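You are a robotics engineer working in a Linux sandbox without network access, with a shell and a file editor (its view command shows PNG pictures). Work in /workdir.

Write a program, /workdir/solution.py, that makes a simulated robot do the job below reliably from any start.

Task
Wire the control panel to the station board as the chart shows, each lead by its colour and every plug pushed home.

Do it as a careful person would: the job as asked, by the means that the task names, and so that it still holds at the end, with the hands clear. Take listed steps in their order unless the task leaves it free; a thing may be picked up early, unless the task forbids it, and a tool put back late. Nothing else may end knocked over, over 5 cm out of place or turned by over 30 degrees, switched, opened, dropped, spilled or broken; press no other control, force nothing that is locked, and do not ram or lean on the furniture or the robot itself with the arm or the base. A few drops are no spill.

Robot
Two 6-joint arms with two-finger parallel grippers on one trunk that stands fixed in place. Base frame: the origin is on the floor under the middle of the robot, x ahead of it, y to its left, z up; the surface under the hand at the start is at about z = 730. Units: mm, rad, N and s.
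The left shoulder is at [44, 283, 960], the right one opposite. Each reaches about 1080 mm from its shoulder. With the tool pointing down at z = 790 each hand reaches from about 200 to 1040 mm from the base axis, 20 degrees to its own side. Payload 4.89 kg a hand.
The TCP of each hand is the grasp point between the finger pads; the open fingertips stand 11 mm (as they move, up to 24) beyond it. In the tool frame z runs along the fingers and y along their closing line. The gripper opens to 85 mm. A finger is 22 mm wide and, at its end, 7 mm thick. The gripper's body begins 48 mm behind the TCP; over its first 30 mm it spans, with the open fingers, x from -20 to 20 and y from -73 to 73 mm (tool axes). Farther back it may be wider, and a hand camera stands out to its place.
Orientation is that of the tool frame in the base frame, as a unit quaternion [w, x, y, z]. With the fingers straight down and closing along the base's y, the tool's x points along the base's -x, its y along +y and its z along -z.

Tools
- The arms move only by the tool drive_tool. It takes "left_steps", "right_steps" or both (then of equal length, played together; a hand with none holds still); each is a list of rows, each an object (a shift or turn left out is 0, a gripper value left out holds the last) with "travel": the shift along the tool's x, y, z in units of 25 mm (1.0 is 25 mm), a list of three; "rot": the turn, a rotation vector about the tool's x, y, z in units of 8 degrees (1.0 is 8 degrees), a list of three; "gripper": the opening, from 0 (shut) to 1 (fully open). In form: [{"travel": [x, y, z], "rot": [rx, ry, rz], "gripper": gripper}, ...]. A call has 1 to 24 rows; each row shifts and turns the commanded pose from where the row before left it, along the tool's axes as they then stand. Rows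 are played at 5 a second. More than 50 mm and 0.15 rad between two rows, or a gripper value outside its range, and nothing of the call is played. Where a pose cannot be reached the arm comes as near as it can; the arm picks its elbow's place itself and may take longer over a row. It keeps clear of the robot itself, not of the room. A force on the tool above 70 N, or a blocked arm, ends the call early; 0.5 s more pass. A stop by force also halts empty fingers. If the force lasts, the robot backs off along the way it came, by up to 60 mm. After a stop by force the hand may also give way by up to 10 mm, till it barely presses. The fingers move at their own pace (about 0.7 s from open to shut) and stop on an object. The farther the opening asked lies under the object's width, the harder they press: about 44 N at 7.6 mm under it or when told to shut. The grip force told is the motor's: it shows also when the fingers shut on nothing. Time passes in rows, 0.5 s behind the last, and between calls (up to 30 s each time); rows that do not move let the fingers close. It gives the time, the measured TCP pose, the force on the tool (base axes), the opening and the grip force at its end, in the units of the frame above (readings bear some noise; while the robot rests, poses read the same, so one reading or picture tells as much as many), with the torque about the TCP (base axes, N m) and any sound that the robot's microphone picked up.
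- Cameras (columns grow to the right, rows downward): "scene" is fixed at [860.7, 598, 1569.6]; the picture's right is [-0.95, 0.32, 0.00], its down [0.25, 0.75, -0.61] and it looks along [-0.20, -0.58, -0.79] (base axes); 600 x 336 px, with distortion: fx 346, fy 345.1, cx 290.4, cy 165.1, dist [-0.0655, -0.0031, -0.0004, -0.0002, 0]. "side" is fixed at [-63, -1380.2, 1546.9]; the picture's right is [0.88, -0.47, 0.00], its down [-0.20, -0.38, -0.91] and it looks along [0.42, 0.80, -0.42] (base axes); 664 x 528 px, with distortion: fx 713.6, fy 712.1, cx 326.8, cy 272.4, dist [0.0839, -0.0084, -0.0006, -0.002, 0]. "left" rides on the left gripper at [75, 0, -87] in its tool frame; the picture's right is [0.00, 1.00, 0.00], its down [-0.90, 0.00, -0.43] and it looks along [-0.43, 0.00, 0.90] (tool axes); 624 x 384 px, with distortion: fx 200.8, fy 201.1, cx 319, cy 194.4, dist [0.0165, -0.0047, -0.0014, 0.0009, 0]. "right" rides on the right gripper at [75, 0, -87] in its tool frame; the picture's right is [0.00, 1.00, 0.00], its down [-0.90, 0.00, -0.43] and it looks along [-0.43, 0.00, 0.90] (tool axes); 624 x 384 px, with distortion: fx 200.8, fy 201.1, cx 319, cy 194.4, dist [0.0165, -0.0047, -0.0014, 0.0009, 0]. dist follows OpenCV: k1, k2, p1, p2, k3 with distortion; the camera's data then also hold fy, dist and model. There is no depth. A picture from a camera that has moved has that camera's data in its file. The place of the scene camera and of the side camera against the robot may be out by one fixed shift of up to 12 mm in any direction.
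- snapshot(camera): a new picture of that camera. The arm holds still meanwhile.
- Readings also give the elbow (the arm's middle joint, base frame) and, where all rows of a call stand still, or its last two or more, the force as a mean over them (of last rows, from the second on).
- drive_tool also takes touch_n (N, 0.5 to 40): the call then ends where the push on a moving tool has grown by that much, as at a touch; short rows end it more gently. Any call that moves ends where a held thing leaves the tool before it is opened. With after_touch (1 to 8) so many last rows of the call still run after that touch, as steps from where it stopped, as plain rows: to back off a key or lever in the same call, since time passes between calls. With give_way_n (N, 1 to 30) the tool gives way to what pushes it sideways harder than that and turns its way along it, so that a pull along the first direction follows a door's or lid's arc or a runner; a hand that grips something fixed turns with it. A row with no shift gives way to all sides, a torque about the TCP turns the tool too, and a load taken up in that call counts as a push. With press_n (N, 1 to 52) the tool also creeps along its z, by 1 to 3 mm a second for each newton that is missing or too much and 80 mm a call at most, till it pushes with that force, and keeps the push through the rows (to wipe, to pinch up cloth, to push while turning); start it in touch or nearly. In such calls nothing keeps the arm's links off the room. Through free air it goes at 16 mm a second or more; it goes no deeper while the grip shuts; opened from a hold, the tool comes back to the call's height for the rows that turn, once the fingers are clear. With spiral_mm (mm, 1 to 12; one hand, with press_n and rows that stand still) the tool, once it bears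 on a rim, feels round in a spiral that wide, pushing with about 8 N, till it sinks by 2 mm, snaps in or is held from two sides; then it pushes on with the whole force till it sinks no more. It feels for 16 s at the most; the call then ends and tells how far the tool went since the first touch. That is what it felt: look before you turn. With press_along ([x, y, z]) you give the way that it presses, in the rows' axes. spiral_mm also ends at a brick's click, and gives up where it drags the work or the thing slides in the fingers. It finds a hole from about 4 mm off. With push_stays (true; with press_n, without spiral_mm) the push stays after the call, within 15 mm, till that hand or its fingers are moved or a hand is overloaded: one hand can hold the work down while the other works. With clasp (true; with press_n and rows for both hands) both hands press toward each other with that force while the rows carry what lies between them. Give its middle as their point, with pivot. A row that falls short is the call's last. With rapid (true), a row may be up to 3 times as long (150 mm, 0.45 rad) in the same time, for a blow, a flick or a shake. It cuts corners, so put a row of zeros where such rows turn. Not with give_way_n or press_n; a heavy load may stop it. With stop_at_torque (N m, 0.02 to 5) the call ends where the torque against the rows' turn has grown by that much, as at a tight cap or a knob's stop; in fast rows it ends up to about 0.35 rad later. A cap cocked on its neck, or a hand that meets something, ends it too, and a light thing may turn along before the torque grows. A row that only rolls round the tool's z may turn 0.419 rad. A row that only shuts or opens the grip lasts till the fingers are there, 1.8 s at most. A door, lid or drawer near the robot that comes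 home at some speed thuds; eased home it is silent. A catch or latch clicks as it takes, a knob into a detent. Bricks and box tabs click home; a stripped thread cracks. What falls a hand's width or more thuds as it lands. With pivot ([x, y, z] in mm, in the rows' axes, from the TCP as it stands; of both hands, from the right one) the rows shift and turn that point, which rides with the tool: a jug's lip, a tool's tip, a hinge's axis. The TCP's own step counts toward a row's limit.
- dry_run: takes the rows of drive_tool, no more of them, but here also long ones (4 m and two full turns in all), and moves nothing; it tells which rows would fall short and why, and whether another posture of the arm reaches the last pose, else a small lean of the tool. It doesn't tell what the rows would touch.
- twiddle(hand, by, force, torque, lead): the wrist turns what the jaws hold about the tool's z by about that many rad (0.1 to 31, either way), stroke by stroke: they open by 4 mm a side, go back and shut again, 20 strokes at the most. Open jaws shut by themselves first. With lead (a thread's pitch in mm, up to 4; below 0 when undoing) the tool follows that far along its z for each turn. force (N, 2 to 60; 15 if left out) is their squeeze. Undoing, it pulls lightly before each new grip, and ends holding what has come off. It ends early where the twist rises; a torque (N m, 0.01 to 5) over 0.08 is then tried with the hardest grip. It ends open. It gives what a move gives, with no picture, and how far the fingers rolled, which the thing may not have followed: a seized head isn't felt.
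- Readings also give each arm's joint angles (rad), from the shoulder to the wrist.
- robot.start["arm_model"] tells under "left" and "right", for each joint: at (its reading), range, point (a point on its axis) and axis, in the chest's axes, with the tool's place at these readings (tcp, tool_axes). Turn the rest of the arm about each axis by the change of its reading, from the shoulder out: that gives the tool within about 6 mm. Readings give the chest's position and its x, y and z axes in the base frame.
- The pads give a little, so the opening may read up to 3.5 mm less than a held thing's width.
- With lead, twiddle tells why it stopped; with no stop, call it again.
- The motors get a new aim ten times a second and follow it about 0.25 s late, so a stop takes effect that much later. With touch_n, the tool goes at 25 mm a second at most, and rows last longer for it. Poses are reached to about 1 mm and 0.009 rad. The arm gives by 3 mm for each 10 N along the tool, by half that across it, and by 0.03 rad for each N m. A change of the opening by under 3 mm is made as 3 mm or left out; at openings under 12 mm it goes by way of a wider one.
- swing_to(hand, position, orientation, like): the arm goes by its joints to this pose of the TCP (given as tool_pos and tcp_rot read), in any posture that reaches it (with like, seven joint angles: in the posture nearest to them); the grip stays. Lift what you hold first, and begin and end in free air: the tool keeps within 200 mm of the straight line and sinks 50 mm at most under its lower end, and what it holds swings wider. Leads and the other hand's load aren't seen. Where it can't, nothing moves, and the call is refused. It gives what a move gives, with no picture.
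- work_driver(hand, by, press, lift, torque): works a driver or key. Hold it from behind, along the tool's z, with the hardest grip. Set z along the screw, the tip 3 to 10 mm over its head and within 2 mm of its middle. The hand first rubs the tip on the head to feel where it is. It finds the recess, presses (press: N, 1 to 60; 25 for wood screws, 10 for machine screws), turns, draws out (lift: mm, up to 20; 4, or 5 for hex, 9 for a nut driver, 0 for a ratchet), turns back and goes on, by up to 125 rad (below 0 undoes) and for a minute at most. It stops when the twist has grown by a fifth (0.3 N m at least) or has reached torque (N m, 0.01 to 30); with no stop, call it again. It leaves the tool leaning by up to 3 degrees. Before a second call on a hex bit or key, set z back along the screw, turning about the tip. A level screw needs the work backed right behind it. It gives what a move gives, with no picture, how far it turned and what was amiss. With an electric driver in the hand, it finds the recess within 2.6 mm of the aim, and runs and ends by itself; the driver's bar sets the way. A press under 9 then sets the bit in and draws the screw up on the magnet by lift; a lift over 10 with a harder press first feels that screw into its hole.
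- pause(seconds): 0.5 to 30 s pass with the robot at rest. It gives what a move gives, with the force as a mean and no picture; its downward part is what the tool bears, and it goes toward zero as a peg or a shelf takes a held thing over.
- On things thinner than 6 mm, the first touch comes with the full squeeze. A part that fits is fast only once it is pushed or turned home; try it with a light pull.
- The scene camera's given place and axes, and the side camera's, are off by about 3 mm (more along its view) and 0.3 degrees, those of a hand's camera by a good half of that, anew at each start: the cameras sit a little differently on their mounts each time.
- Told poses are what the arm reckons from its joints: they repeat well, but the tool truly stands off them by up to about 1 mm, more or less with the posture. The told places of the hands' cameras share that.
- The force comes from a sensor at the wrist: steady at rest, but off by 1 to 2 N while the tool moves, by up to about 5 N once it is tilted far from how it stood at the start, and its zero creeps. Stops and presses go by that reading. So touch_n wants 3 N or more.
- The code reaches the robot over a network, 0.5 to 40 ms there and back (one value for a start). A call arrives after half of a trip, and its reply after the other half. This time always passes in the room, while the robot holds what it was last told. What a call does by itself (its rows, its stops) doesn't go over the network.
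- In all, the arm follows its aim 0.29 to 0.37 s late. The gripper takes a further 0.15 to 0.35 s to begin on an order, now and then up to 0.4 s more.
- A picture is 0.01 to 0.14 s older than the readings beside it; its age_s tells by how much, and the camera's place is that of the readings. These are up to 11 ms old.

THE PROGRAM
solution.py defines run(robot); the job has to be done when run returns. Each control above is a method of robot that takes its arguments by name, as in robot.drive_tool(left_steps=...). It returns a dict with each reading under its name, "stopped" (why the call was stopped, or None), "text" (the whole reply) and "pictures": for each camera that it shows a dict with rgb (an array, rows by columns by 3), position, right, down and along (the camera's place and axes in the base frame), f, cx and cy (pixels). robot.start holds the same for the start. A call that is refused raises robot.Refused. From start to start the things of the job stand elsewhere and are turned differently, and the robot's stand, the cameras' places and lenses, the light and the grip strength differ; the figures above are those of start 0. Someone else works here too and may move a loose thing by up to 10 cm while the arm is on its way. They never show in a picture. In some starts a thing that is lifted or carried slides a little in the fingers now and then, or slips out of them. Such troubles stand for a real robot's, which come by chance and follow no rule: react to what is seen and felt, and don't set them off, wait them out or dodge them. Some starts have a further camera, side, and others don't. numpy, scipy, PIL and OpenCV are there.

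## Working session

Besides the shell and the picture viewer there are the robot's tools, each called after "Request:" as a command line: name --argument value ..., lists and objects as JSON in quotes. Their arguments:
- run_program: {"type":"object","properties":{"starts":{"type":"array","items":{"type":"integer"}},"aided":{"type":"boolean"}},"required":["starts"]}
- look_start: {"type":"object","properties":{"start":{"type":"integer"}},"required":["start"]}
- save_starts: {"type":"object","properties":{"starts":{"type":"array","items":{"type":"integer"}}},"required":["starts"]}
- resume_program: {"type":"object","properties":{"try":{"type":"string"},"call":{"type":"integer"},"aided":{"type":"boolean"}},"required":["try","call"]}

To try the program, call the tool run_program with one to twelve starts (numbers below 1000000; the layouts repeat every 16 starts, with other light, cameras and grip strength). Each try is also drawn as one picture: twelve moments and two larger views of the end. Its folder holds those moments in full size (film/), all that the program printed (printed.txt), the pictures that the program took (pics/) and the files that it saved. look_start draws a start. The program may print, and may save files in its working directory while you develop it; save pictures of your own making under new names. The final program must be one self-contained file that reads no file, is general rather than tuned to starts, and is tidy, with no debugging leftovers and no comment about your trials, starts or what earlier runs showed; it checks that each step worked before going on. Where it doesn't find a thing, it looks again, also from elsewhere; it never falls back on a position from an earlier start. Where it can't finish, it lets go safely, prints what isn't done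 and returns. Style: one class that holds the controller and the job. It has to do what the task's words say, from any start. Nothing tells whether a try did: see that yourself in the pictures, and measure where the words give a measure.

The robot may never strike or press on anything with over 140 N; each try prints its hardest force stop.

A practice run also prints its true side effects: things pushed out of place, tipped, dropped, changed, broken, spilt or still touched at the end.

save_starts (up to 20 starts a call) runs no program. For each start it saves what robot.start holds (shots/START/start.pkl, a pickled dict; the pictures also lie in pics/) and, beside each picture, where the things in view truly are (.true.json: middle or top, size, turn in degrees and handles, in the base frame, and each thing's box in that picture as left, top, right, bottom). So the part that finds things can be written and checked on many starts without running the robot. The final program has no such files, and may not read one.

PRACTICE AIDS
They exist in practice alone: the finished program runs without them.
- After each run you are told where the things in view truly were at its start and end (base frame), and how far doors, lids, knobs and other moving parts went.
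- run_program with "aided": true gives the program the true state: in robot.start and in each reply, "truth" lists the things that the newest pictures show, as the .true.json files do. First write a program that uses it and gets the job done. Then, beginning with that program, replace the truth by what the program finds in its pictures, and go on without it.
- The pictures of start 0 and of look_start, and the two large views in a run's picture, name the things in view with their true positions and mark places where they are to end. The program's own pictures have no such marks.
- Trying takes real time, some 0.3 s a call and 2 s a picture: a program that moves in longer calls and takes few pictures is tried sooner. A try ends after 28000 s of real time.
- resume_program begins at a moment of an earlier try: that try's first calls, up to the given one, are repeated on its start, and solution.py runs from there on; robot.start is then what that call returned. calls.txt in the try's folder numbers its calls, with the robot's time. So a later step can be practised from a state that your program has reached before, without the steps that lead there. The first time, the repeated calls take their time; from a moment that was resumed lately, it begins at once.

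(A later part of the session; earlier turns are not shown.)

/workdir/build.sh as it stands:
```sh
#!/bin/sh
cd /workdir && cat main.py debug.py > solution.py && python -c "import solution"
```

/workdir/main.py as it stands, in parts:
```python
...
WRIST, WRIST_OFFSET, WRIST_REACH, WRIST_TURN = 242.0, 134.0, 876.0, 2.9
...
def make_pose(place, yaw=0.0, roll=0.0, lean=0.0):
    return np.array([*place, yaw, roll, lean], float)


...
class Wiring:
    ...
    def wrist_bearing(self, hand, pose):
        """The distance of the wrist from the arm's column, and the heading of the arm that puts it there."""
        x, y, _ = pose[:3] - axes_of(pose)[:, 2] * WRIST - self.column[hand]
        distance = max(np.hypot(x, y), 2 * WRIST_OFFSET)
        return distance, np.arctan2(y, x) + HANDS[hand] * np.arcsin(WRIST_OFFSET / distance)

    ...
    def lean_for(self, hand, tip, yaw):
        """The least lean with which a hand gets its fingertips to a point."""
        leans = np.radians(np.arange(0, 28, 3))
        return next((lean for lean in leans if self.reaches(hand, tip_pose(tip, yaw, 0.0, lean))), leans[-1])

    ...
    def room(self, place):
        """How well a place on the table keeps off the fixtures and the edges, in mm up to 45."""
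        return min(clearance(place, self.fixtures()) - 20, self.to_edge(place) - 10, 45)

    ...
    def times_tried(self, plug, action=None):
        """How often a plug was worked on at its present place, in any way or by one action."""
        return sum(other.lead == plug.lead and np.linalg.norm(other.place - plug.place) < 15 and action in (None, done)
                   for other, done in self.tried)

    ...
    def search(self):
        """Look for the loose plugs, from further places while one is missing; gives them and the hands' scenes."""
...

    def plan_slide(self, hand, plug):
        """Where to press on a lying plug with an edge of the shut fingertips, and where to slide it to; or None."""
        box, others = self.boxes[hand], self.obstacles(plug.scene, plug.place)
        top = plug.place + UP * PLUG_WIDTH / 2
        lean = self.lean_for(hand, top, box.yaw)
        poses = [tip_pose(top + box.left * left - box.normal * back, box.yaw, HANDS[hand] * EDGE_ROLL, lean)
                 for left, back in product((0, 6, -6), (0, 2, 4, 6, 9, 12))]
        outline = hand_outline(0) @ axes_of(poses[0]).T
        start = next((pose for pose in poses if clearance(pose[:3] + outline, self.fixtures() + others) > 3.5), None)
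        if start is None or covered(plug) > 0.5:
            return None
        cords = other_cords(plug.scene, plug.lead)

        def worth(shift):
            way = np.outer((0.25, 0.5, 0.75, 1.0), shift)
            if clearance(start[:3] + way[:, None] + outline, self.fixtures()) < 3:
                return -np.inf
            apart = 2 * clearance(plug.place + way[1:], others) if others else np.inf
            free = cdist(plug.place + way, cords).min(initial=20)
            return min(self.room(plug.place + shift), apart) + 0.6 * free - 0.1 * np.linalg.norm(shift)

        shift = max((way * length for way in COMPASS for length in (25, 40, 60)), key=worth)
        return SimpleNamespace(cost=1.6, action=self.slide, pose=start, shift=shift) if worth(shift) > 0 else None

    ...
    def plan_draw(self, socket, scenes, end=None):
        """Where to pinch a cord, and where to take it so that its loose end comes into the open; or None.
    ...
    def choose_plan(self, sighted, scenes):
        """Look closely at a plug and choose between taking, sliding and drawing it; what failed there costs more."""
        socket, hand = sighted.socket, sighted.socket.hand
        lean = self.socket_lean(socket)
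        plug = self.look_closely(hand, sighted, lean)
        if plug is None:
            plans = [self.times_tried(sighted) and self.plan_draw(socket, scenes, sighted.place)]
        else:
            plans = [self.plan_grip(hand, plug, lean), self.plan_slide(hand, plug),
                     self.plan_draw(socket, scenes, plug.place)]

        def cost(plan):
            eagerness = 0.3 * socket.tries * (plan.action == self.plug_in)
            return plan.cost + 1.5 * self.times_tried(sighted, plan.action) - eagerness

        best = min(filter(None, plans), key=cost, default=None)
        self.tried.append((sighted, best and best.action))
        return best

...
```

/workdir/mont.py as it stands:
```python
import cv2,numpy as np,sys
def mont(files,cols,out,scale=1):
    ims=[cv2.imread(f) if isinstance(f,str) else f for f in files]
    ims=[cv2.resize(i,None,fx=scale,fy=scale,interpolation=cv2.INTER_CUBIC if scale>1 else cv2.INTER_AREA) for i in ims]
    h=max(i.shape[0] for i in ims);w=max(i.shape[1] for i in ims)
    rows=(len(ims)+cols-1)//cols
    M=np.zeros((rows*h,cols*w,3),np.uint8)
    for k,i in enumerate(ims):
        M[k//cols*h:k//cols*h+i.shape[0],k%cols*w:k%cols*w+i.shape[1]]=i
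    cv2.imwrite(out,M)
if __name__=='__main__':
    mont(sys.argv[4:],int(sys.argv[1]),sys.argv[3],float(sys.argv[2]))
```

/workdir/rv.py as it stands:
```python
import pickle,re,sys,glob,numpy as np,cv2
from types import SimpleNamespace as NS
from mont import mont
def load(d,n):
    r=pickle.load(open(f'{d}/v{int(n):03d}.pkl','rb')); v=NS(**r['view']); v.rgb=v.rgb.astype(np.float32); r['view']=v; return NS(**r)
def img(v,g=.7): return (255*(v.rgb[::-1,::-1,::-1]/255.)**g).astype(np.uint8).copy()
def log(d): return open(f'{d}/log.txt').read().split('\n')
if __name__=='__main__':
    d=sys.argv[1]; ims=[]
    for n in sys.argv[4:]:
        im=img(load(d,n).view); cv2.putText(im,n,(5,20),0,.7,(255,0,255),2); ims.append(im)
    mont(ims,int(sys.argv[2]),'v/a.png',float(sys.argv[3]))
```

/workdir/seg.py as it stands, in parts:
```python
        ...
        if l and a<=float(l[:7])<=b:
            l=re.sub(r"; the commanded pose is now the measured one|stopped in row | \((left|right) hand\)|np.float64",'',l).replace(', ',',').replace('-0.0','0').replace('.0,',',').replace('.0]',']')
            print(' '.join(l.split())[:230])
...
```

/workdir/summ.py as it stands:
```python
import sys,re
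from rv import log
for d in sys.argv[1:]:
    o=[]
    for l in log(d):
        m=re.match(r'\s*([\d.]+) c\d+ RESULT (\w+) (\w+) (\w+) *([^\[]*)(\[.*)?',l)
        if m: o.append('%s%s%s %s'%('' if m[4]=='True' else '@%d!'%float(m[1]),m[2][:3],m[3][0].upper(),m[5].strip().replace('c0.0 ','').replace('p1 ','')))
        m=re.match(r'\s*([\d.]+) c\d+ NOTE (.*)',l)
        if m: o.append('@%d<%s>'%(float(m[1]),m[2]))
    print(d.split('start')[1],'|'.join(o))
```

Request:
run_program --starts '[144,145,150,151,153,154,157,171]'

```text
start 144: the program ran to its end; ended at 713 s after 374 calls; force stops 0; side effects: none; picture: runs/026_start144/film.png
truly, at the start (base frame, mm): red lead middle [698.0, 92.0, 733.0]; red plug middle [653.0, 388.0, 737.0], turned -60.0 degrees; red plug middle [728.0, -202.0, 737.0], turned -24.0 degrees; black lead middle [518.0, -40.0, 733.0]; black plug middle [500.0, 260.0, 737.0], turned -33.0 degrees; black plug middle [533.0, -341.0, 737.0], turned -124.0 degrees; blue lead middle [702.0, 12.0, 733.0]; blue plug middle [693.0, 310.0, 737.0], turned -85.0 degrees; blue plug middle [713.0, -287.0, 737.0], turned -78.0 degrees; green lead middle [629.0, -73.0, 733.0]; green plug middle [670.0, 224.0, 737.0], turned -33.0 degrees; green plug middle [602.0, -372.0, 737.0], turned -88.0 degrees; yellow lead middle [657.0, 16.0, 733.0]; yellow plug middle [622.0, 311.0, 737.0], turned -27.0 degrees; yellow plug middle [651.0, -285.0, 737.0], turned 169.0 degrees
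truly, at the end (base frame, mm): red lead middle [618.0, 88.0, 742.0]; red plug middle [742.0, 294.0, 760.0], turned -50.0 degrees; red plug middle [742.0, -70.0, 760.0], turned 101.0 degrees; black lead middle [596.0, 102.0, 742.0]; black plug middle [742.0, 247.0, 760.0], turned -2.0 degrees; black plug middle [742.0, -15.0, 760.0], turned 94.0 degrees; blue lead middle [618.0, 24.0, 740.0]; blue plug middle [741.0, 200.0, 760.0], turned -36.0 degrees; blue plug middle [742.0, -180.0, 760.0], turned -113.0 degrees; green lead middle [622.0, -56.0, 741.0]; green plug middle [742.0, 153.0, 760.0], turned -16.0 degrees; green plug middle [742.0, -235.0, 760.0], turned 121.0 degrees; yellow lead middle [611.0, 37.0, 742.0]; yellow plug middle [742.0, 106.0, 760.0], turned -48.0 degrees; yellow plug middle [742.0, -125.0, 760.0], turned 173.0 degrees
home 10 tries 16 t 712.7 sounds []

start 145: the program ran to its end; ended at 710 s after 359 calls; force stops 0; side effects: none; picture: runs/026_start145/film.png
truly, at the start (base frame, mm): red lead middle [606.0, 94.0, 733.0]; red plug middle [600.0, 395.0, 737.0], turned -60.0 degrees; red plug middle [609.0, -207.0, 737.0], turned -55.0 degrees; black lead middle [566.0, 191.0, 733.0]; black plug middle [551.0, 491.0, 737.0], turned -33.0 degrees; black plug middle [579.0, -110.0, 737.0], turned -125.0 degrees; blue lead middle [703.0, 120.0, 733.0]; blue plug middle [724.0, 410.0, 737.0], turned -57.0 degrees; blue plug middle [730.0, -172.0, 737.0], turned -28.0 degrees; green lead middle [544.0, 18.0, 733.0]; green plug middle [546.0, 319.0, 737.0], turned -36.0 degrees; green plug middle [540.0, -284.0, 737.0], turned -128.0 degrees; yellow lead middle [741.0, 189.0, 733.0]; yellow plug middle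 [748.0, 489.0, 737.0], turned -69.0 degrees; yellow plug middle [712.0, -109.0, 737.0], turned -105.0 degrees
truly, at the end (base frame, mm): red lead middle [626.0, 181.0, 740.0]; red plug middle [742.0, 394.0, 760.0], turned -63.0 degrees; red plug middle [742.0, 30.0, 760.0], turned 142.0 degrees; black lead middle [601.0, 189.0, 741.0]; black plug middle [742.0, 347.0, 760.0], turned -16.0 degrees; black plug middle [742.0, 85.0, 760.0], turned -96.0 degrees; blue lead middle [617.0, 120.0, 740.0]; blue plug middle [742.0, 300.0, 760.0], turned -30.0 degrees; blue plug middle [742.0, -80.0, 760.0], turned -175.0 degrees; green lead middle [617.0, 51.0, 742.0]; green plug middle [742.0, 253.0, 760.0], turned -4.0 degrees; green plug middle [742.0, -135.0, 760.0], turned -44.0 degrees; yellow lead middle [603.0, 130.0, 744.0]; yellow plug middle [742.0, 206.0, 760.0], turned 24.0 degrees; yellow plug middle [742.0, -25.0, 760.0], turned -162.0 degrees
home 10 tries 17 t 710.5 sounds []

start 150: the program ran to its end; ended at 808 s after 396 calls; force stops 0; side effects: none; picture: runs/026_start150/film.png
truly, at the start (base frame, mm): red lead middle [710.0, 94.0, 733.0]; red plug middle [759.0, 391.0, 737.0], turned -73.0 degrees; red plug middle [662.0, -203.0, 737.0], turned -69.0 degrees; black lead middle [621.0, 264.0, 733.0]; black plug middle [661.0, 563.0, 737.0], turned -119.0 degrees; black plug middle [569.0, -32.0, 737.0], turned -105.0 degrees; blue lead middle [726.0, 189.0, 734.0]; blue plug middle [678.0, 483.0, 737.0], turned -158.0 degrees; blue plug middle [751.0, -103.0, 737.0], turned -35.0 degrees; green lead middle [576.0, 138.0, 733.0]; green plug middle [547.0, 438.0, 737.0], turned 14.0 degrees; green plug middle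 [602.0, -162.0, 737.0], turned -105.0 degrees; yellow lead middle [689.0, 160.0, 733.0]; yellow plug middle [703.0, 457.0, 737.0], turned -49.0 degrees; yellow plug middle [662.0, -139.0, 737.0], turned -118.0 degrees
truly, at the end (base frame, mm): red lead middle [662.0, 267.0, 740.0]; red plug middle [792.0, 444.0, 760.0], turned 83.0 degrees; red plug middle [792.0, 80.0, 760.0], turned -157.0 degrees; black lead middle [645.0, 255.0, 742.0]; black plug middle [792.0, 397.0, 760.0], turned -5.0 degrees; black plug middle [792.0, 135.0, 760.0], turned 107.0 degrees; blue lead middle [666.0, 150.0, 741.0]; blue plug middle [791.0, 350.0, 760.0], turned 137.0 degrees; blue plug middle [792.0, -30.0, 760.0], turned -155.0 degrees; green lead middle [667.0, 110.0, 745.0]; green plug middle [792.0, 303.0, 760.0], turned -85.0 degrees; green plug middle [792.0, -85.0, 760.0], turned -151.0 degrees; yellow lead middle [651.0, 140.0, 742.0]; yellow plug middle [792.0, 256.0, 760.0], turned -53.0 degrees; yellow plug middle [792.0, 25.0, 760.0], turned 129.0 degrees
home 10 tries 20 t 808.1 sounds []

start 151: the program ran to its end; ended at 687 s after 345 calls; force stops 0; side effects: none; picture: runs/026_start151/film.png
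truly, at the start (base frame, mm): red lead middle [610.0, 223.0, 733.0]; red plug middle [596.0, 524.0, 737.0], turned -58.0 degrees; red plug middle [622.0, -78.0, 737.0], turned -53.0 degrees; black lead middle [498.0, 161.0, 733.0]; black plug middle [500.0, 462.0, 737.0], turned -36.0 degrees; black plug middle [493.0, -140.0, 737.0], turned -128.0 degrees; blue lead middle [685.0, 184.0, 734.0]; blue plug middle [706.0, 484.0, 737.0], turned 143.0 degrees; blue plug middle [683.0, -113.0, 737.0], turned -160.0 degrees; green lead middle [555.0, 135.0, 733.0]; green plug middle [554.0, 436.0, 737.0], turned -36.0 degrees; green plug middle [554.0, -166.0, 737.0], turned -127.0 degrees; yellow lead middle [695.0, 125.0, 733.0]; yellow plug middle [660.0, 422.0, 737.0], turned -132.0 degrees; yellow plug middle [736.0, -172.0, 737.0], turned -146.0 degrees
truly, at the end (base frame, mm): red lead middle [611.0, 257.0, 742.0]; red plug middle [742.0, 444.0, 760.0], turned 7.0 degrees; red plug middle [742.0, 80.0, 760.0], turned 142.0 degrees; black lead middle [594.0, 265.0, 744.0]; black plug middle [742.0, 397.0, 760.0], turned -58.0 degrees; black plug middle [742.0, 135.0, 760.0], turned -129.0 degrees; blue lead middle [624.0, 156.0, 740.0]; blue plug middle [742.0, 350.0, 759.0], turned 72.0 degrees; blue plug middle [741.0, -30.0, 761.0], turned -15.0 degrees; green lead middle [617.0, 107.0, 744.0]; green plug middle [742.0, 303.0, 760.0], turned -8.0 degrees; green plug middle [742.0, -85.0, 760.0], turned -153.0 degrees; yellow lead middle [615.0, 115.0, 740.0]; yellow plug middle [742.0, 256.0, 760.0], turned -14.0 degrees; yellow plug middle [742.0, 25.0, 760.0], turned 93.0 degrees
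home 10 tries 16 t 687.2 sounds []

start 153: the program ran to its end; ended at 1251 s after 658 calls; force stops 0; side effects: none; picture: runs/026_start153/film.png
truly, at the start (base frame, mm): red lead middle [664.0, 89.0, 733.0]; red plug middle [664.0, 390.0, 737.0], turned -61.0 degrees; red plug middle [662.0, -212.0, 737.0], turned -56.0 degrees; black lead middle [554.0, 23.0, 733.0]; black plug middle [550.0, 325.0, 737.0], turned -35.0 degrees; black plug middle [556.0, -278.0, 737.0], turned -127.0 degrees; blue lead middle [735.0, 51.0, 734.0]; blue plug middle [728.0, 350.0, 737.0], turned -160.0 degrees; blue plug middle [750.0, -248.0, 737.0], turned -149.0 degrees; green lead middle [622.0, 178.0, 733.0]; green plug middle [651.0, 478.0, 737.0], turned -42.0 degrees; green plug middle [591.0, -121.0, 737.0], turned -133.0 degrees; yellow lead middle [752.0, 193.0, 733.0]; yellow plug middle [741.0, 493.0, 737.0], turned -177.0 degrees; yellow plug middle [794.0, -103.0, 737.0], turned -155.0 degrees
truly, at the end (base frame, mm): red lead middle [676.0, 176.0, 740.0]; red plug middle [792.0, 393.0, 760.0], turned 41.0 degrees; red plug middle [792.0, 30.0, 760.0], turned 110.0 degrees; black lead middle [644.0, 221.0, 744.0]; black plug middle [792.0, 347.0, 760.0], turned -1.0 degrees; black plug middle [792.0, 85.0, 760.0], turned 66.0 degrees; blue lead middle [736.0, 136.0, 753.0]; blue plug middle [791.0, 300.0, 760.0], turned -95.0 degrees; blue plug middle [792.0, -80.0, 760.0], turned 106.0 degrees; green lead middle [667.0, 48.0, 745.0]; green plug middle [792.0, 252.0, 760.0], turned 85.0 degrees; green plug middle [792.0, -135.0, 760.0], turned 165.0 degrees; yellow lead middle [709.0, 145.0, 742.0]; yellow plug middle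 [792.0, 206.0, 759.0], turned 89.0 degrees; yellow plug middle [792.0, -25.0, 760.0], turned 116.0 degrees
home 10 tries 29 t 1251.1 sounds []

start 154: the program ran to its end; ended at 766 s after 392 calls; force stops 0; side effects: none; picture: runs/026_start154/film.png
truly, at the start (base frame, mm): red lead middle [667.0, 55.0, 733.0]; red plug middle [668.0, 356.0, 737.0], turned -61.0 degrees; red plug middle [664.0, -247.0, 737.0], turned -56.0 degrees; black lead middle [548.0, 70.0, 733.0]; black plug middle [541.0, 371.0, 737.0], turned -35.0 degrees; black plug middle [552.0, -231.0, 737.0], turned -126.0 degrees; blue lead middle [684.0, -16.0, 733.0]; blue plug middle [680.0, 285.0, 737.0], turned -131.0 degrees; blue plug middle [685.0, -317.0, 737.0], turned -91.0 degrees; green lead middle [711.0, 124.0, 733.0]; green plug middle [706.0, 426.0, 737.0], turned -35.0 degrees; green plug middle [714.0, -177.0, 737.0], turned -127.0 degrees; yellow lead middle [740.0, -20.0, 733.0]; yellow plug middle [762.0, 281.0, 737.0], turned -41.0 degrees; yellow plug middle [716.0, -320.0, 737.0], turned -117.0 degrees
truly, at the end (base frame, mm): red lead middle [664.0, 158.0, 741.0]; red plug middle [792.0, 344.0, 760.0], turned -103.0 degrees; red plug middle [792.0, -20.0, 760.0], turned 163.0 degrees; black lead middle [644.0, 164.0, 743.0]; black plug middle [792.0, 297.0, 760.0], turned 6.0 degrees; black plug middle [792.0, 35.0, 760.0], turned -35.0 degrees; blue lead middle [671.0, 40.0, 741.0]; blue plug middle [792.0, 250.0, 760.0], turned -76.0 degrees; blue plug middle [792.0, -130.0, 760.0], turned -5.0 degrees; green lead middle [666.0, 6.0, 742.0]; green plug middle [792.0, 203.0, 760.0], turned 6.0 degrees; green plug middle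 [792.0, -185.0, 760.0], turned 154.0 degrees; yellow lead middle [657.0, 5.0, 743.0]; yellow plug middle [792.0, 156.0, 760.0], turned 82.0 degrees; yellow plug middle [792.0, -75.0, 760.0], turned -126.0 degrees
home 10 tries 17 t 766.5 sounds []

start 157: the program ran to its end; ended at 508 s after 241 calls; force stops 0; side effects: none; picture: runs/026_start157/film.png
truly, at the start (base frame, mm): red lead middle [694.0, 214.0, 733.0]; red plug middle [704.0, 516.0, 737.0], turned -52.0 degrees; red plug middle [682.0, -87.0, 737.0], turned -64.0 degrees; black lead middle [594.0, 179.0, 733.0]; black plug middle [621.0, 479.0, 737.0], turned -41.0 degrees; black plug middle [566.0, -121.0, 737.0], turned 157.0 degrees; blue lead middle [757.0, 113.0, 733.0]; blue plug middle [753.0, 414.0, 737.0], turned -131.0 degrees; blue plug middle [758.0, -189.0, 737.0], turned -91.0 degrees; green lead middle [629.0, 30.0, 733.0]; green plug middle [590.0, 328.0, 737.0], turned -82.0 degrees; green plug middle [658.0, -267.0, 737.0], turned -73.0 degrees; yellow lead middle [656.0, 58.0, 733.0]; yellow plug middle [689.0, 357.0, 737.0], turned -20.0 degrees; yellow plug middle [598.0, -237.0, 737.0], turned 165.0 degrees
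truly, at the end (base frame, mm): red lead middle [662.0, 206.0, 741.0]; red plug middle [792.0, 394.0, 760.0], turned 8.0 degrees; red plug middle [792.0, 30.0, 760.0], turned 167.0 degrees; black lead middle [644.0, 211.0, 742.0]; black plug middle [792.0, 347.0, 760.0], turned 23.0 degrees; black plug middle [792.0, 85.0, 760.0], turned 168.0 degrees; blue lead middle [670.0, 98.0, 740.0]; blue plug middle [792.0, 300.0, 760.0], turned -62.0 degrees; blue plug middle [792.0, -80.0, 760.0], turned 107.0 degrees; green lead middle [667.0, 55.0, 742.0]; green plug middle [792.0, 253.0, 760.0], turned 1.0 degrees; green plug middle [792.0, -135.0, 760.0], turned 26.0 degrees; yellow lead middle [645.0, 80.0, 742.0]; yellow plug middle [792.0, 206.0, 760.0], turned 12.0 degrees; yellow plug middle [792.0, -25.0, 760.0], turned -159.0 degrees
home 10 tries 10 t 507.5 sounds []

start 171: the program ran to its end; ended at 993 s after 507 calls; force stops 0; side effects: none; picture: runs/026_start171/film.png
truly, at the start (base frame, mm): red lead middle [643.0, -14.0, 737.0]; red plug middle [739.0, 268.0, 737.0], turned 159.0 degrees; red plug middle [609.0, -311.0, 737.0], turned -5.0 degrees; black lead middle [562.0, 142.0, 733.0]; black plug middle [609.0, 440.0, 737.0], turned -45.0 degrees; black plug middle [512.0, -155.0, 737.0], turned -136.0 degrees; blue lead middle [706.0, 119.0, 733.0]; blue plug middle [690.0, 420.0, 737.0], turned 152.0 degrees; blue plug middle [729.0, -180.0, 737.0], turned 159.0 degrees; green lead middle [655.0, 166.0, 733.0]; green plug middle [643.0, 466.0, 737.0], turned -42.0 degrees; green plug middle [668.0, -134.0, 737.0], turned -112.0 degrees; yellow lead middle [629.0, 59.0, 733.0]; yellow plug middle [675.0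, 356.0, 737.0], turned -106.0 degrees; yellow plug middle [599.0, -241.0, 737.0], turned -5.0 degrees
truly, at the end (base frame, mm): red lead middle [619.0, 149.0, 742.0]; red plug middle [742.0, 344.0, 760.0], turned 90.0 degrees; red plug middle [742.0, -20.0, 760.0], turned -163.0 degrees; black lead middle [594.0, 163.0, 742.0]; black plug middle [742.0, 297.0, 760.0], turned -77.0 degrees; black plug middle [742.0, 35.0, 760.0], turned -154.0 degrees; blue lead middle [618.0, 76.0, 739.0]; blue plug middle [742.0, 250.0, 760.0], turned -7.0 degrees; blue plug middle [742.0, -130.0, 759.0], turned -161.0 degrees; green lead middle [646.0, 51.0, 743.0]; green plug middle [742.0, 203.0, 760.0], turned -7.0 degrees; green plug middle [742.0, -184.0, 760.0], turned -92.0 degrees; yellow lead middle [686.0, -46.0, 758.0]; yellow plug middle [741.0, 156.0, 760.0], turned -18.0 degrees; yellow plug middle [742.0, -76.0, 760.0], turned -89.0 degrees
home 10 tries 25 t 993.3 sounds []
```

```bash
cd /workdir; python summ.py runs/026_start153 runs/026_start171 runs/026_start150; for d in 153 171; do grep look runs/026_start$d/log.txt | tail -2; done
```

```text
153 @88!yelB nogrip slide(-57,15)|bluP f18|@158!yelB c0.5 DROP p0X|@176<press yellow board False >|@199!yelB c0.9 DROP p0X|@218<press yellow board False >|yelB c0.9 p3 f11|bluB c0.3 f12|redP c0.4 f19|redB f12|@420!yelP DROP p0X|@438<press yellow panel False >|@453!yelP c2.9 slide(-38,-10)|@498!yelP c3.1 p3 f38X sticks|@517<press yellow panel False >|@531!yelP c4.8 slide(-57,-15)|@565!yelP nogrip draw|greB f11|@635!greP DROP p0X|@653<press green panel False >|@667!greP c4.2 slide(-30,-51)|@691!greP c0.9 DROP p0X|@709<press green panel False >|@714<search 3 4/4>|yelP c0.5 p4 f27|@788!greP nogrip slide(-42,-42)|@801<search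 4 3/3>|@820!greP noplan|@834<search 4 3/3>|@857!greP nogrip slide(-42,-42)|@869<search 4 3/3>|@903!greP nogrip draw|@920<search 6 2/3>|blaP f9|@976<search 6 1/2>|@1012!blaB DROP p0X|@1031<press black board False >|@1048<search 6 1/2>|blaB f10|@1094<search 6 0/1>|@1113!greP blind draw|@1122<search 4 1/1>|@1125!greP noplan|@1136<search 4 1/1>|@1170!greP draw|@1216!greP c0.5 p3 f38X sticks|@1244<press green panel True  SLIP f43>
171 @86!redP nogrip slide(-51,-30)|@105!bluB c4.6 slide(-40,0)|@140!yelP c0.5 DROP p0X|@158<press yellow panel False >|yelP f23|redP c0.5 f15|bluP f18|@316!redB nogrip draw|redB f9|yelB p3 f10|greP c0.4 f17|@464<search 3 4/4>|bluB f9|@506<search 3 3/3>|@533!blaP DROP p0X|@551<press black panel False >|@556<search 3 3/3>|@575!blaP c0.8 DROP p0X|@593<press black panel False >|@598<search 3 3/3>|@607!blaP c1.2 slide(-21,-12)|@615<search 3 3/3>|blaB f9|@666<search 3 2/2>|@698!greB c6.5 draw|@713!greB c0.5 takeX(w15)|@738!blaP c1.2 DROP p0X|@755<press black panel False >|@760<search 3 2/2>|greB c0.5 f23|@804!blaP noplan|@838!blaP draw|@870!blaP c1.2 draw|@893!blaP c0.4 DROP p0X|@910<press black panel False >|@925<search 6 0/1>|@951!blaP blind draw|blaP c0.5 f18
150 @90!yelP c2.2 slide(25,0)|yelP f16|redP c0.4 f8|@204!bluB DROP p0X|@221<press blue board False >|@243!bluB DROP p0X|@260<press blue board False >|bluB f12|@324!bluP DROP p0X|@341<press blue panel False >|bluP c0.3 f21|@397!redB nogrip draw|@415!yelB nogrip slide(-40,0)|@451!greP DROP p0X|@469<press green panel False >|greP c0.5 f9|blaP f20|@561!blaB c1.6 slide(6,-24)|blaB c1.6 f9|@643!redB nogrip draw|@676!redB c6.8 draw|redB c0.8 f23|greB f10|yelB f14
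1245.9 c666 look 130 left
1249.3 c669 look 131 right
 988.1 c515 look 94 left
 991.5 c518 look 95 right
```

View /workdir/runs/026_start171/film.png

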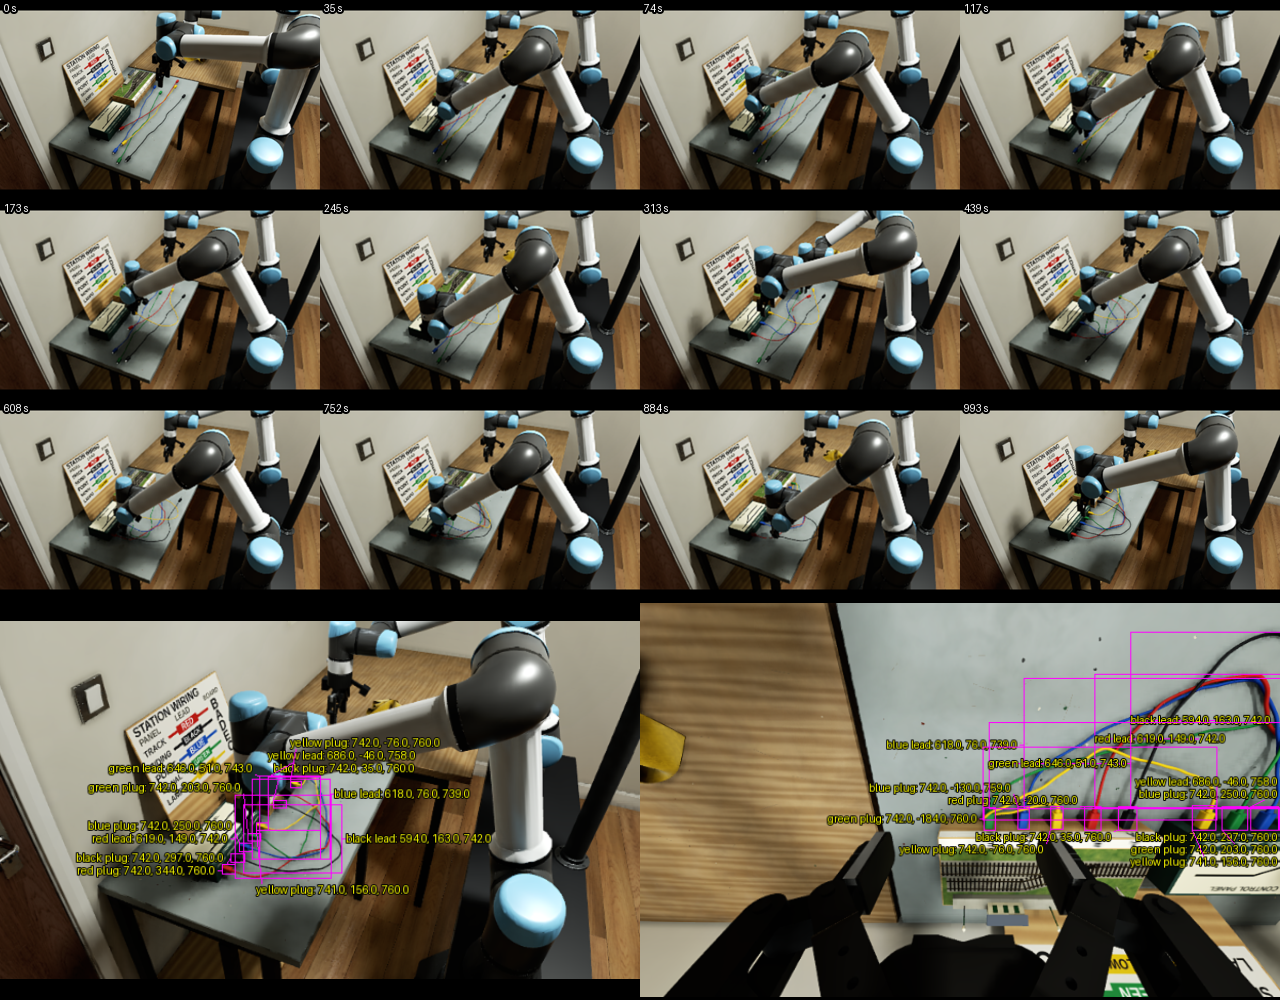

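```bash
cd /workdir && for s in 144 129 130 131 132 133 134 135 136 137 138 139 140 141 142 143; do d=$(ls -d runs/02[456]_start$s | head -1); echo -n "L$((s%16)) "; grep -E " (panel|board) \[" $d/log.txt | awk '{printf "%s %s %s %s | ", $3,$4,$5,$7}'; grep SURVEY $d/log.txt | sed -E 's/.*namespace\((.*)\) \[.*/\1/; s/np.float64//g'; done; python - <<'E'
import pickle
r=pickle.load(open('runs/025_start132/v020.pkl','rb')); print(r['column'])
E
python summ.py runs/025_start132 runs/025_start130; grep GRIP runs/025_start132/log.txt | cut -c1-150
```

```text
L0 panel [756.6, 202.0, 0.46 | board [756.9, -139.3, 0.29 | front=(-287.0), left=(251.0), right=(-619.0)
L1 panel [756.1, 295.7, -0.2 | board [756.0, -48.5, -0.13 | front=(-281.0), left=(245.0), right=(-625.0)
L2 panel [855.8, 300.8, 0.0 | board [856.1, -43.5, 0.48 | front=(-293.0), left=(254.0), right=(-622.0)
L3 panel [806.2, 354.5, 0.38 | board [806.3, 12.5, 0.16 | front=(-287.0), left=(254.0), right=(-616.0)
L4 panel [905.8, 198.5, -0.09 | board [906.0, -141.2, 0.17 | front=(-293.0), left=(251.0), right=(-616.0)
L5 panel [755.8, 300.2, 0.04 | board [755.6, -43.5, 0.09 | front=(-281.0), left=(245.0), right=(-625.0)
L6 panel [806.0, 347.5, 0.3 | board [805.9, 1.7, -0.12 | front=(-293.0), left=(254.0), right=(-625.0)
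L7 panel [755.6, 344.3, 0.02 | board [756.2, 2.3, 0.06 | front=(-284.0), left=(248.0), right=(-619.0)
L8 panel [805.5, 248.0, 0.08 | board [806.1, -95.0, 0.37 | front=(-287.0), left=(248.0), right=(-625.0)
L9 panel [806.2, 295.7, -0.1 | board [806.3, -46.5, -0.04 | front=(-290.0), left=(254.0), right=(-619.0)
L10 panel [806.3, 250.5, 0.25 | board [806.3, -95.5, 0.21 | front=(-293.0), left=(254.0), right=(-628.0)
L11 panel [756.0, 250.8, 0.08 | board [756.4, -92.5, -0.19 | front=(-284.0), left=(248.0), right=(-622.0)
L12 panel [856.6, 202.2, 0.58 | board [856.0, -143.2, -0.1 | front=(-293.0), left=(251.0), right=(-625.0)
L13 panel [806.0, 299.3, -0.07 | board [806.5, -43.0, -0.08 | front=(-290.0), left=(251.0), right=(-622.0)
L14 panel [805.9, 248.5, 0.06 | board [805.5, -91.8, -0.1 | front=(-284.0), left=(248.0), right=(-619.0)
L15 panel [756.2, 250.0, 0.12 | board [756.5, -92.2, 0.18 | front=(-281.0), left=(245.0), right=(-622.0)
{'left': array([ 60.1, 419.9, 959.9]), 'right': array([  60.1, -420.1,  959.9])}
132 bluB f9|yelP f19|yelB f13|redB f16|redP f14|bluP c0.4 f20|greP f9|@388!greB c5.8 slide(25,0)|greB f16|blaP f15|blaB c0.4 f17
130 bluP c0.4 f17|bluB c0.4 f18|greP c0.5 p2 f19|yelB c0.4 f17|yelP f19|blaP f13|redB f14|redP f20|blaB c0.4 f19|greB f18
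  78.2 c48 GRIP [848.9, -217.1, 736.6] -90.5 0.01 (0.0, [849.0, -213.1, 756.1], [-90.5, 0.0, 0.0], 30, [-4.0, -0.0, 19.5])
 115.8 c68 GRIP [794.7, 271.7, 736.3] 99.5 0.01 (0.0, [795.6, 266.6, 756.8], [99.5, 0.0, 6.0], 30, [-2.9, 0.0, 20.9])
 161.2 c89 GRIP [784.2, -286.5, 736.6] -90.7 0.0 (0.0, [784.3, -282.0, 756.6], [-90.7, 0.0, 3.0], 30, [-3.5, 0.0, 20.3])
 204.8 c109 GRIP [834.6, -374.0, 736.6] -81.7 0.0 (0.0, [833.8, -368.3, 757.5], [-81.7, 0.0, 9.0], 30, [-2.4, -0.0, 21.6])
 254.8 c131 GRIP [800.7, 170.5, 736.3] 58.9 0.01 (0.0, [798.6, 167.0, 755.8], [58.9, 0.0, 0.0], 30, [-4.0, 0.0, 19.5])
 295.8 c151 GRIP [851.9, 331.7, 736.3] 86.9 0.0 (0.42, [849.4, 327.9, 758.0], [86.9, -6.0, 0.0], 30, [-4.0, -0.0, 21.1])
 336.1 c171 GRIP [736.0, 310.3, 736.3] 87.4 0.01 (0.0, [735.8, 306.3, 755.8], [87.4, 0.0, 0.0], 30, [-4.0, -0.0, 19.5])
 378.3 c190 GRIP [712.9, -240.4, 736.6] -89.2 0.01 (5.77, [718.2, -231.3, 762.2], [-89.2, -12.0, 0.0], 21, [-9.0, -0.0, 24.9])
 395.3 c199 GRIP [736.0, -239.4, 736.6] -85.7 0.02 (0.0, [735.7, -235.4, 756.1], [-85.7, 0.0, 0.0], 30, [-4.0, 0.0, 19.5])
 433.9 c219 GRIP [648.0, 372.8, 736.3] 95.2 0.03 (0.0, [648.4, 368.8, 755.8], [95.2, 0.0, 0.0], 30, [-4.0, 0.0, 19.5])
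 479.5 c239 GRIP [678.9, -168.8, 736.6] -88.9 0.02 (0.39, [678.7, -161.6, 758.1], [-88.9, 0.0, 15.0], 30, [-1.3, 0.0, 22.6])
```

```bash
cd /workdir && cat > reach.py <<'E'
import re,glob,numpy as np,main as M
from rv import log
W=M.Wiring.__new__(M.Wiring); W.column={'left':np.array([60,420,960.]),'right':np.array([60,-420,960.])}
lay=[]
for s in [144,129,130,131,132,133,134,135,136,137,138,139,140,141,142,143]:
    L=log(sorted(glob.glob('runs/02[456]_start%d'%s))[0])
    p=[l for l in L if ' panel [' in l][0]; fx,py=[50*round((float(v)-o)/50)+o for v,o in zip(re.search(r'panel \[([\d.]+), ([\d.]+)',p).groups(),(6,0))]
    l=[l for l in L if 'LOOSE' in l][0]
    lay.append((fx,py,[(c,h,float(x)-fx,float(y)-py,np.radians(float(a))) for c,h,x,y,a in re.findall(r'(\w{3})([LR])\((-?\d+),(-?\d+),(-?\d+),',l)]))
SY={'L':dict(red=94,bla=47,blu=0,gre=-47,yel=-94),'R':dict(bla=-215,red=-270,yel=-325,blu=-380,gre=-435)}
for fx,py in [(756,350),(806,350),(856,300),(906,200),(756,400),(806,400),(856,350),(906,250),(906,300),(906,150),(956,200),(706,200)]:
    out=[];leans={}
    for _,_,pl in lay:
        for c,h,x,y,a in pl:
            hand={'L':'left','R':'right'}[h]
            if h=='R' and y>-100: continue
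            lean=W.lean_for(hand,np.array([fx-13,py+SY[h][c],760.]),0); leans[c+h]=round(np.degrees(lean))
            d=W.wrist_bearing(hand,M.make_pose([fx+x,py+y,757],a,0,lean))[0]
            if d>876: out.append('%s%s:%d'%(c,h,d))
    print(fx,py,{k:v for k,v in leans.items() if v},len(out),out)
E
python reach.py
```

```text
756 350 {'blaR': 3} 0 []
806 350 {'redR': 3, 'blaR': 12} 0 []
856 300 {'redR': 9, 'blaR': 15, 'yelR': 3} 0 []
906 200 {'redR': 9, 'blaR': 15, 'yelR': 3, 'yelL': 6} 0 []
756 400 {'redR': 3, 'blaR': 12} 0 []
806 400 {'redR': 12, 'blaR': 24, 'yelR': 3} 0 []
856 350 {'redR': 15, 'blaR': 24, 'yelR': 9} 1 ['redR:882']
906 250 {'redR': 12, 'blaR': 21, 'bluR': 3, 'yelR': 6} 1 ['redR:879']
906 300 {'redR': 18, 'blaR': 27, 'bluR': 6, 'greR': 3, 'yelR': 12} 3 ['redR:910', 'yelR:888', 'yelR:892']
906 150 {'redR': 3, 'blaR': 9, 'greL': 6, 'yelL': 9} 0 []
956 200 {'redR': 18, 'redL': 6, 'blaR': 24, 'blaL': 6, 'bluL': 9, 'bluR': 9, 'greR': 6, 'greL': 12, 'yelR': 15, 'yelL': 15} 12 ['redR:918', 'bluR:894', 'yelL:893', 'yelR:906', 'bluL:885', 'bluR:884', 'yelR:880', 'bluR:876', 'yelR:903', 'yelL:884', 'redL:896', 'bluR:895']
706 200 {} 0 []
```

```bash
cd /workdir && python - <<'E'
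s=open('main.py').read()
def rep(a,b):
    global s
    assert s.count(a)==1,(s.count(a),a)
    s=s.replace(a,b)
rep('''    def plan_slide(self, hand, plug):
''','''    def plan_slide(self, hand, plug, grip_lean):
''')
rep('''            free = cdist(plug.place + way, cords).min(initial=20)
            return min(self.room(plug.place + shift), apart) + 0.6 * free - 0.1 * np.linalg.norm(shift)
''','''            free = cdist(plug.place + way, cords).min(initial=20)
            spare = WRIST_REACH - self.wrist_bearing(hand, make_pose(plug.place + shift, plug.yaw, 0.0, grip_lean))[0]
            return min(self.room(plug.place + shift), apart, spare + 30) + 0.6 * free - 0.1 * np.linalg.norm(shift)
''')
rep("self.plan_slide(hand, plug),","self.plan_slide(hand, plug, lean),")
open('main.py','w').write(s)
E
awk 'length>120' main.py; ./build.sh; echo "WRIST_REACH=835.0" >> solution.py; python -c "import solution"
```

```text
(no output)
```

Request:
run_program --starts '[146,148,147,166]'

```text
start 146: the program ran to its end; ended at 510 s after 247 calls; force stops 0; side effects: none; picture: runs/027_start146/film.png
truly, at the start (base frame, mm): red lead middle [689.0, 172.0, 733.0]; red plug middle [672.0, 473.0, 737.0], turned -166.0 degrees; red plug middle [703.0, -128.0, 737.0], turned -17.0 degrees; black lead middle [622.0, 46.0, 733.0]; black plug middle [617.0, 347.0, 737.0], turned -35.0 degrees; black plug middle [625.0, -255.0, 737.0], turned -127.0 degrees; blue lead middle [805.0, 122.0, 733.0]; blue plug middle [806.0, 424.0, 737.0], turned -132.0 degrees; blue plug middle [802.0, -179.0, 737.0], turned -92.0 degrees; green lead middle [687.0, 103.0, 734.0]; green plug middle [757.0, 391.0, 737.0], turned 78.0 degrees; green plug middle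 [674.0, -197.0, 737.0], turned 97.0 degrees; yellow lead middle [738.0, 144.0, 733.0]; yellow plug middle [736.0, 445.0, 737.0], turned 84.0 degrees; yellow plug middle [737.0, -158.0, 737.0], turned 93.0 degrees
truly, at the end (base frame, mm): red lead middle [713.0, 207.0, 741.0]; red plug middle [842.0, 394.0, 760.0], turned -18.0 degrees; red plug middle [842.0, 30.0, 760.0], turned 173.0 degrees; black lead middle [695.0, 216.0, 742.0]; black plug middle [842.0, 347.0, 760.0], turned -6.0 degrees; black plug middle [842.0, 85.0, 760.0], turned -24.0 degrees; blue lead middle [716.0, 103.0, 739.0]; blue plug middle [842.0, 300.0, 759.0], turned 59.0 degrees; blue plug middle [842.0, -80.0, 759.0], turned 178.0 degrees; green lead middle [720.0, 77.0, 744.0]; green plug middle [842.0, 253.0, 759.0], turned -12.0 degrees; green plug middle [842.0, -135.0, 760.0], turned 163.0 degrees; yellow lead middle [708.0, 100.0, 741.0]; yellow plug middle [842.0, 206.0, 760.0], turned 17.0 degrees; yellow plug middle [842.0, -25.0, 760.0], turned 127.0 degrees
home 10 tries 10 t 510.5 sounds []

start 148: the program ran to its end; ended at 554 s after 256 calls; force stops 0; side effects: none; picture: runs/027_start148/film.png
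truly, at the start (base frame, mm): red lead middle [794.0, -79.0, 733.0]; red plug middle [822.0, 214.0, 737.0], turned -5.0 degrees; red plug middle [835.0, -375.0, 737.0], turned -38.0 degrees; black lead middle [667.0, 73.0, 733.0]; black plug middle [646.0, 373.0, 737.0], turned -32.0 degrees; black plug middle [686.0, -228.0, 737.0], turned -124.0 degrees; blue lead middle [850.0, 84.0, 733.0]; blue plug middle [849.0, 385.0, 737.0], turned -119.0 degrees; blue plug middle [849.0, -218.0, 737.0], turned -112.0 degrees; green lead middle [725.0, 9.0, 733.0]; green plug middle [735.0, 311.0, 737.0], turned -70.0 degrees; green plug middle [713.0, -292.0, 737.0], turned -157.0 degrees; yellow lead middle [808.0, -27.0, 733.0]; yellow plug middle [794.0, 270.0, 737.0], turned -28.0 degrees; yellow plug middle [779.0, -325.0, 737.0], turned -177.0 degrees
truly, at the end (base frame, mm): red lead middle [767.0, 90.0, 741.0]; red plug middle [892.0, 294.0, 760.0], turned 24.0 degrees; red plug middle [892.0, -70.0, 760.0], turned 179.0 degrees; black lead middle [744.0, 111.0, 742.0]; black plug middle [892.0, 247.0, 760.0], turned -43.0 degrees; black plug middle [892.0, -15.0, 760.0], turned -134.0 degrees; blue lead middle [771.0, 27.0, 740.0]; blue plug middle [892.0, 201.0, 760.0], turned -68.0 degrees; blue plug middle [892.0, -180.0, 760.0], turned 179.0 degrees; green lead middle [766.0, -37.0, 743.0]; green plug middle [892.0, 153.0, 760.0], turned 44.0 degrees; green plug middle [892.0, -235.0, 760.0], turned -85.0 degrees; yellow lead middle [749.0, -17.0, 740.0]; yellow plug middle [892.0, 106.0, 760.0], turned 26.0 degrees; yellow plug middle [892.0, -125.0, 760.0], turned -140.0 degrees
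home 10 tries 11 t 553.8 sounds []

start 147: the program ran to its end; ended at 513 s after 251 calls; force stops 0; side effects: none; picture: runs/027_start147/film.png
truly, at the start (base frame, mm): red lead middle [645.0, 223.0, 733.0]; red plug middle [631.0, 524.0, 737.0], turned -58.0 degrees; red plug middle [656.0, -78.0, 737.0], turned -53.0 degrees; black lead middle [558.0, 116.0, 733.0]; black plug middle [564.0, 417.0, 737.0], turned -37.0 degrees; black plug middle [551.0, -185.0, 737.0], turned -129.0 degrees; blue lead middle [758.0, 115.0, 733.0]; blue plug middle [755.0, 416.0, 737.0], turned -131.0 degrees; blue plug middle [759.0, -186.0, 737.0], turned -91.0 degrees; green lead middle [587.0, 181.0, 733.0]; green plug middle [585.0, 482.0, 737.0], turned -36.0 degrees; green plug middle [586.0, -120.0, 737.0], turned -127.0 degrees; yellow lead middle [712.0, 219.0, 733.0]; yellow plug middle [714.0, 520.0, 737.0], turned -38.0 degrees; yellow plug middle [707.0, -82.0, 737.0], turned -113.0 degrees
truly, at the end (base frame, mm): red lead middle [674.0, 233.0, 740.0]; red plug middle [792.0, 444.0, 760.0], turned 39.0 degrees; red plug middle [792.0, 80.0, 760.0], turned 155.0 degrees; black lead middle [646.0, 276.0, 741.0]; black plug middle [792.0, 397.0, 760.0], turned -14.0 degrees; black plug middle [792.0, 135.0, 760.0], turned -143.0 degrees; blue lead middle [668.0, 172.0, 740.0]; blue plug middle [792.0, 350.0, 760.0], turned 77.0 degrees; blue plug middle [792.0, -30.0, 760.0], turned 95.0 degrees; green lead middle [666.0, 109.0, 743.0]; green plug middle [792.0, 303.0, 760.0], turned 13.0 degrees; green plug middle [792.0, -85.0, 760.0], turned -120.0 degrees; yellow lead middle [652.0, 178.0, 741.0]; yellow plug middle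 [792.0, 256.0, 760.0], turned 12.0 degrees; yellow plug middle [792.0, 25.0, 760.0], turned 179.0 degrees
home 10 tries 11 t 512.7 sounds []

start 166: the program ran to its end; ended at 700 s after 336 calls; force stops 0; side effects: none; picture: runs/027_start166/film.png
truly, at the start (base frame, mm): red lead middle [710.0, 94.0, 733.0]; red plug middle [759.0, 391.0, 737.0], turned -73.0 degrees; red plug middle [662.0, -203.0, 737.0], turned -69.0 degrees; black lead middle [621.0, 264.0, 733.0]; black plug middle [661.0, 563.0, 737.0], turned -119.0 degrees; black plug middle [569.0, -32.0, 737.0], turned -105.0 degrees; blue lead middle [726.0, 189.0, 734.0]; blue plug middle [678.0, 483.0, 737.0], turned -158.0 degrees; blue plug middle [751.0, -103.0, 737.0], turned -35.0 degrees; green lead middle [576.0, 138.0, 733.0]; green plug middle [547.0, 438.0, 737.0], turned 14.0 degrees; green plug middle [602.0, -162.0, 737.0], turned -105.0 degrees; yellow lead middle [689.0, 160.0, 733.0]; yellow plug middle [703.0, 457.0, 737.0], turned -49.0 degrees; yellow plug middle [662.0, -139.0, 737.0], turned -118.0 degrees
truly, at the end (base frame, mm): red lead middle [669.0, 239.0, 740.0]; red plug middle [792.0, 444.0, 760.0], turned 81.0 degrees; red plug middle [792.0, 80.0, 759.0], turned 158.0 degrees; black lead middle [678.0, 204.0, 745.0]; black plug middle [792.0, 397.0, 760.0], turned -23.0 degrees; black plug middle [792.0, 135.0, 760.0], turned 177.0 degrees; blue lead middle [668.0, 165.0, 741.0]; blue plug middle [792.0, 350.0, 760.0], turned -1.0 degrees; blue plug middle [792.0, -30.0, 760.0], turned -175.0 degrees; green lead middle [666.0, 105.0, 744.0]; green plug middle [792.0, 303.0, 760.0], turned -28.0 degrees; green plug middle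 [792.0, -85.0, 760.0], turned 175.0 degrees; yellow lead middle [645.0, 129.0, 740.0]; yellow plug middle [792.0, 256.0, 760.0], turned -36.0 degrees; yellow plug middle [792.0, 25.0, 760.0], turned 175.0 degrees
home 10 tries 19 t 699.8 sounds []
```

```bash
cd /workdir; python summ.py runs/027_start166 runs/027_start148; grep -h GRIP runs/027_*/log.txt | grep -oE ", (1[5-9]|2[0-9])\.0\]" | sort | uniq -c
```

```text
166 @90!yelP c2.5 slide(25,0)|yelP f18|redP c0.4 f15|@195!yelB nogrip slide(-38,10)|bluB c0.1 f14|bluP f19|@299!redB nogrip draw|@317!yelB nogrip slide(-40,0)|greP f10|blaP f14|@424!blaB c3.7 slide(0,-25)|@443!blaB c3.7 slide(0,-25)|@461!blaB c3.7 slide(-6,-24)|@480!blaB c3.7 slide(0,-25)|@515!redB nogrip draw|redB c1.9 p2 f29|yelB f20|greB f10|blaB c1.2 f16
148 bluB c0.4 f11|yelP c0.4 f10|yelB c0.1 f15|redB c0.7 f14|redP p2 f20|bluP c0.7 f14|greP c0.1 f13|@410!greB nogrip draw|greB f14|blaP f15|blaB c1.2 f21
      3 , 15.0]
      2 , 18.0]
      6 , 24.0]
      3 , 27.0]
```

```bash
cd /workdir && python - <<'E'
s=open('main.py').read()
def rep(a,b):
    global s
    assert s.count(a)==1,(s.count(a),a)
    s=s.replace(a,b)
rep('''        if plug is None:
            plans = [self.times_tried(sighted) and self.plan_draw(socket, scenes, sighted.place)]
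        else:
''','''        if plug is None:
            plans = [self.plan_draw(socket, scenes, sighted.place)] if self.times_tried(sighted) else []
        else:
''')
open('main.py','w').write(s)
E
cp main.py main_v7.py; cp main.py solution.py; awk 'length>120' solution.py; python -m pyflakes solution.py 2>&1 | head; python -c "import solution"; grep -nE "open\(|pickle|truth|print\(|^class " solution.py; grep -n "#" solution.py | grep -v -- "-----"
```

```text
python3.13: No module named pyflakes
512:class Wiring:
1231:            print('Stopped:', reason)
1235:            print('Not done: no lead is plugged in')
1237:            print('Not done:', self.describe(socket))
25:# The robot.
30:# The things of the job.
38:# The way of working.
```

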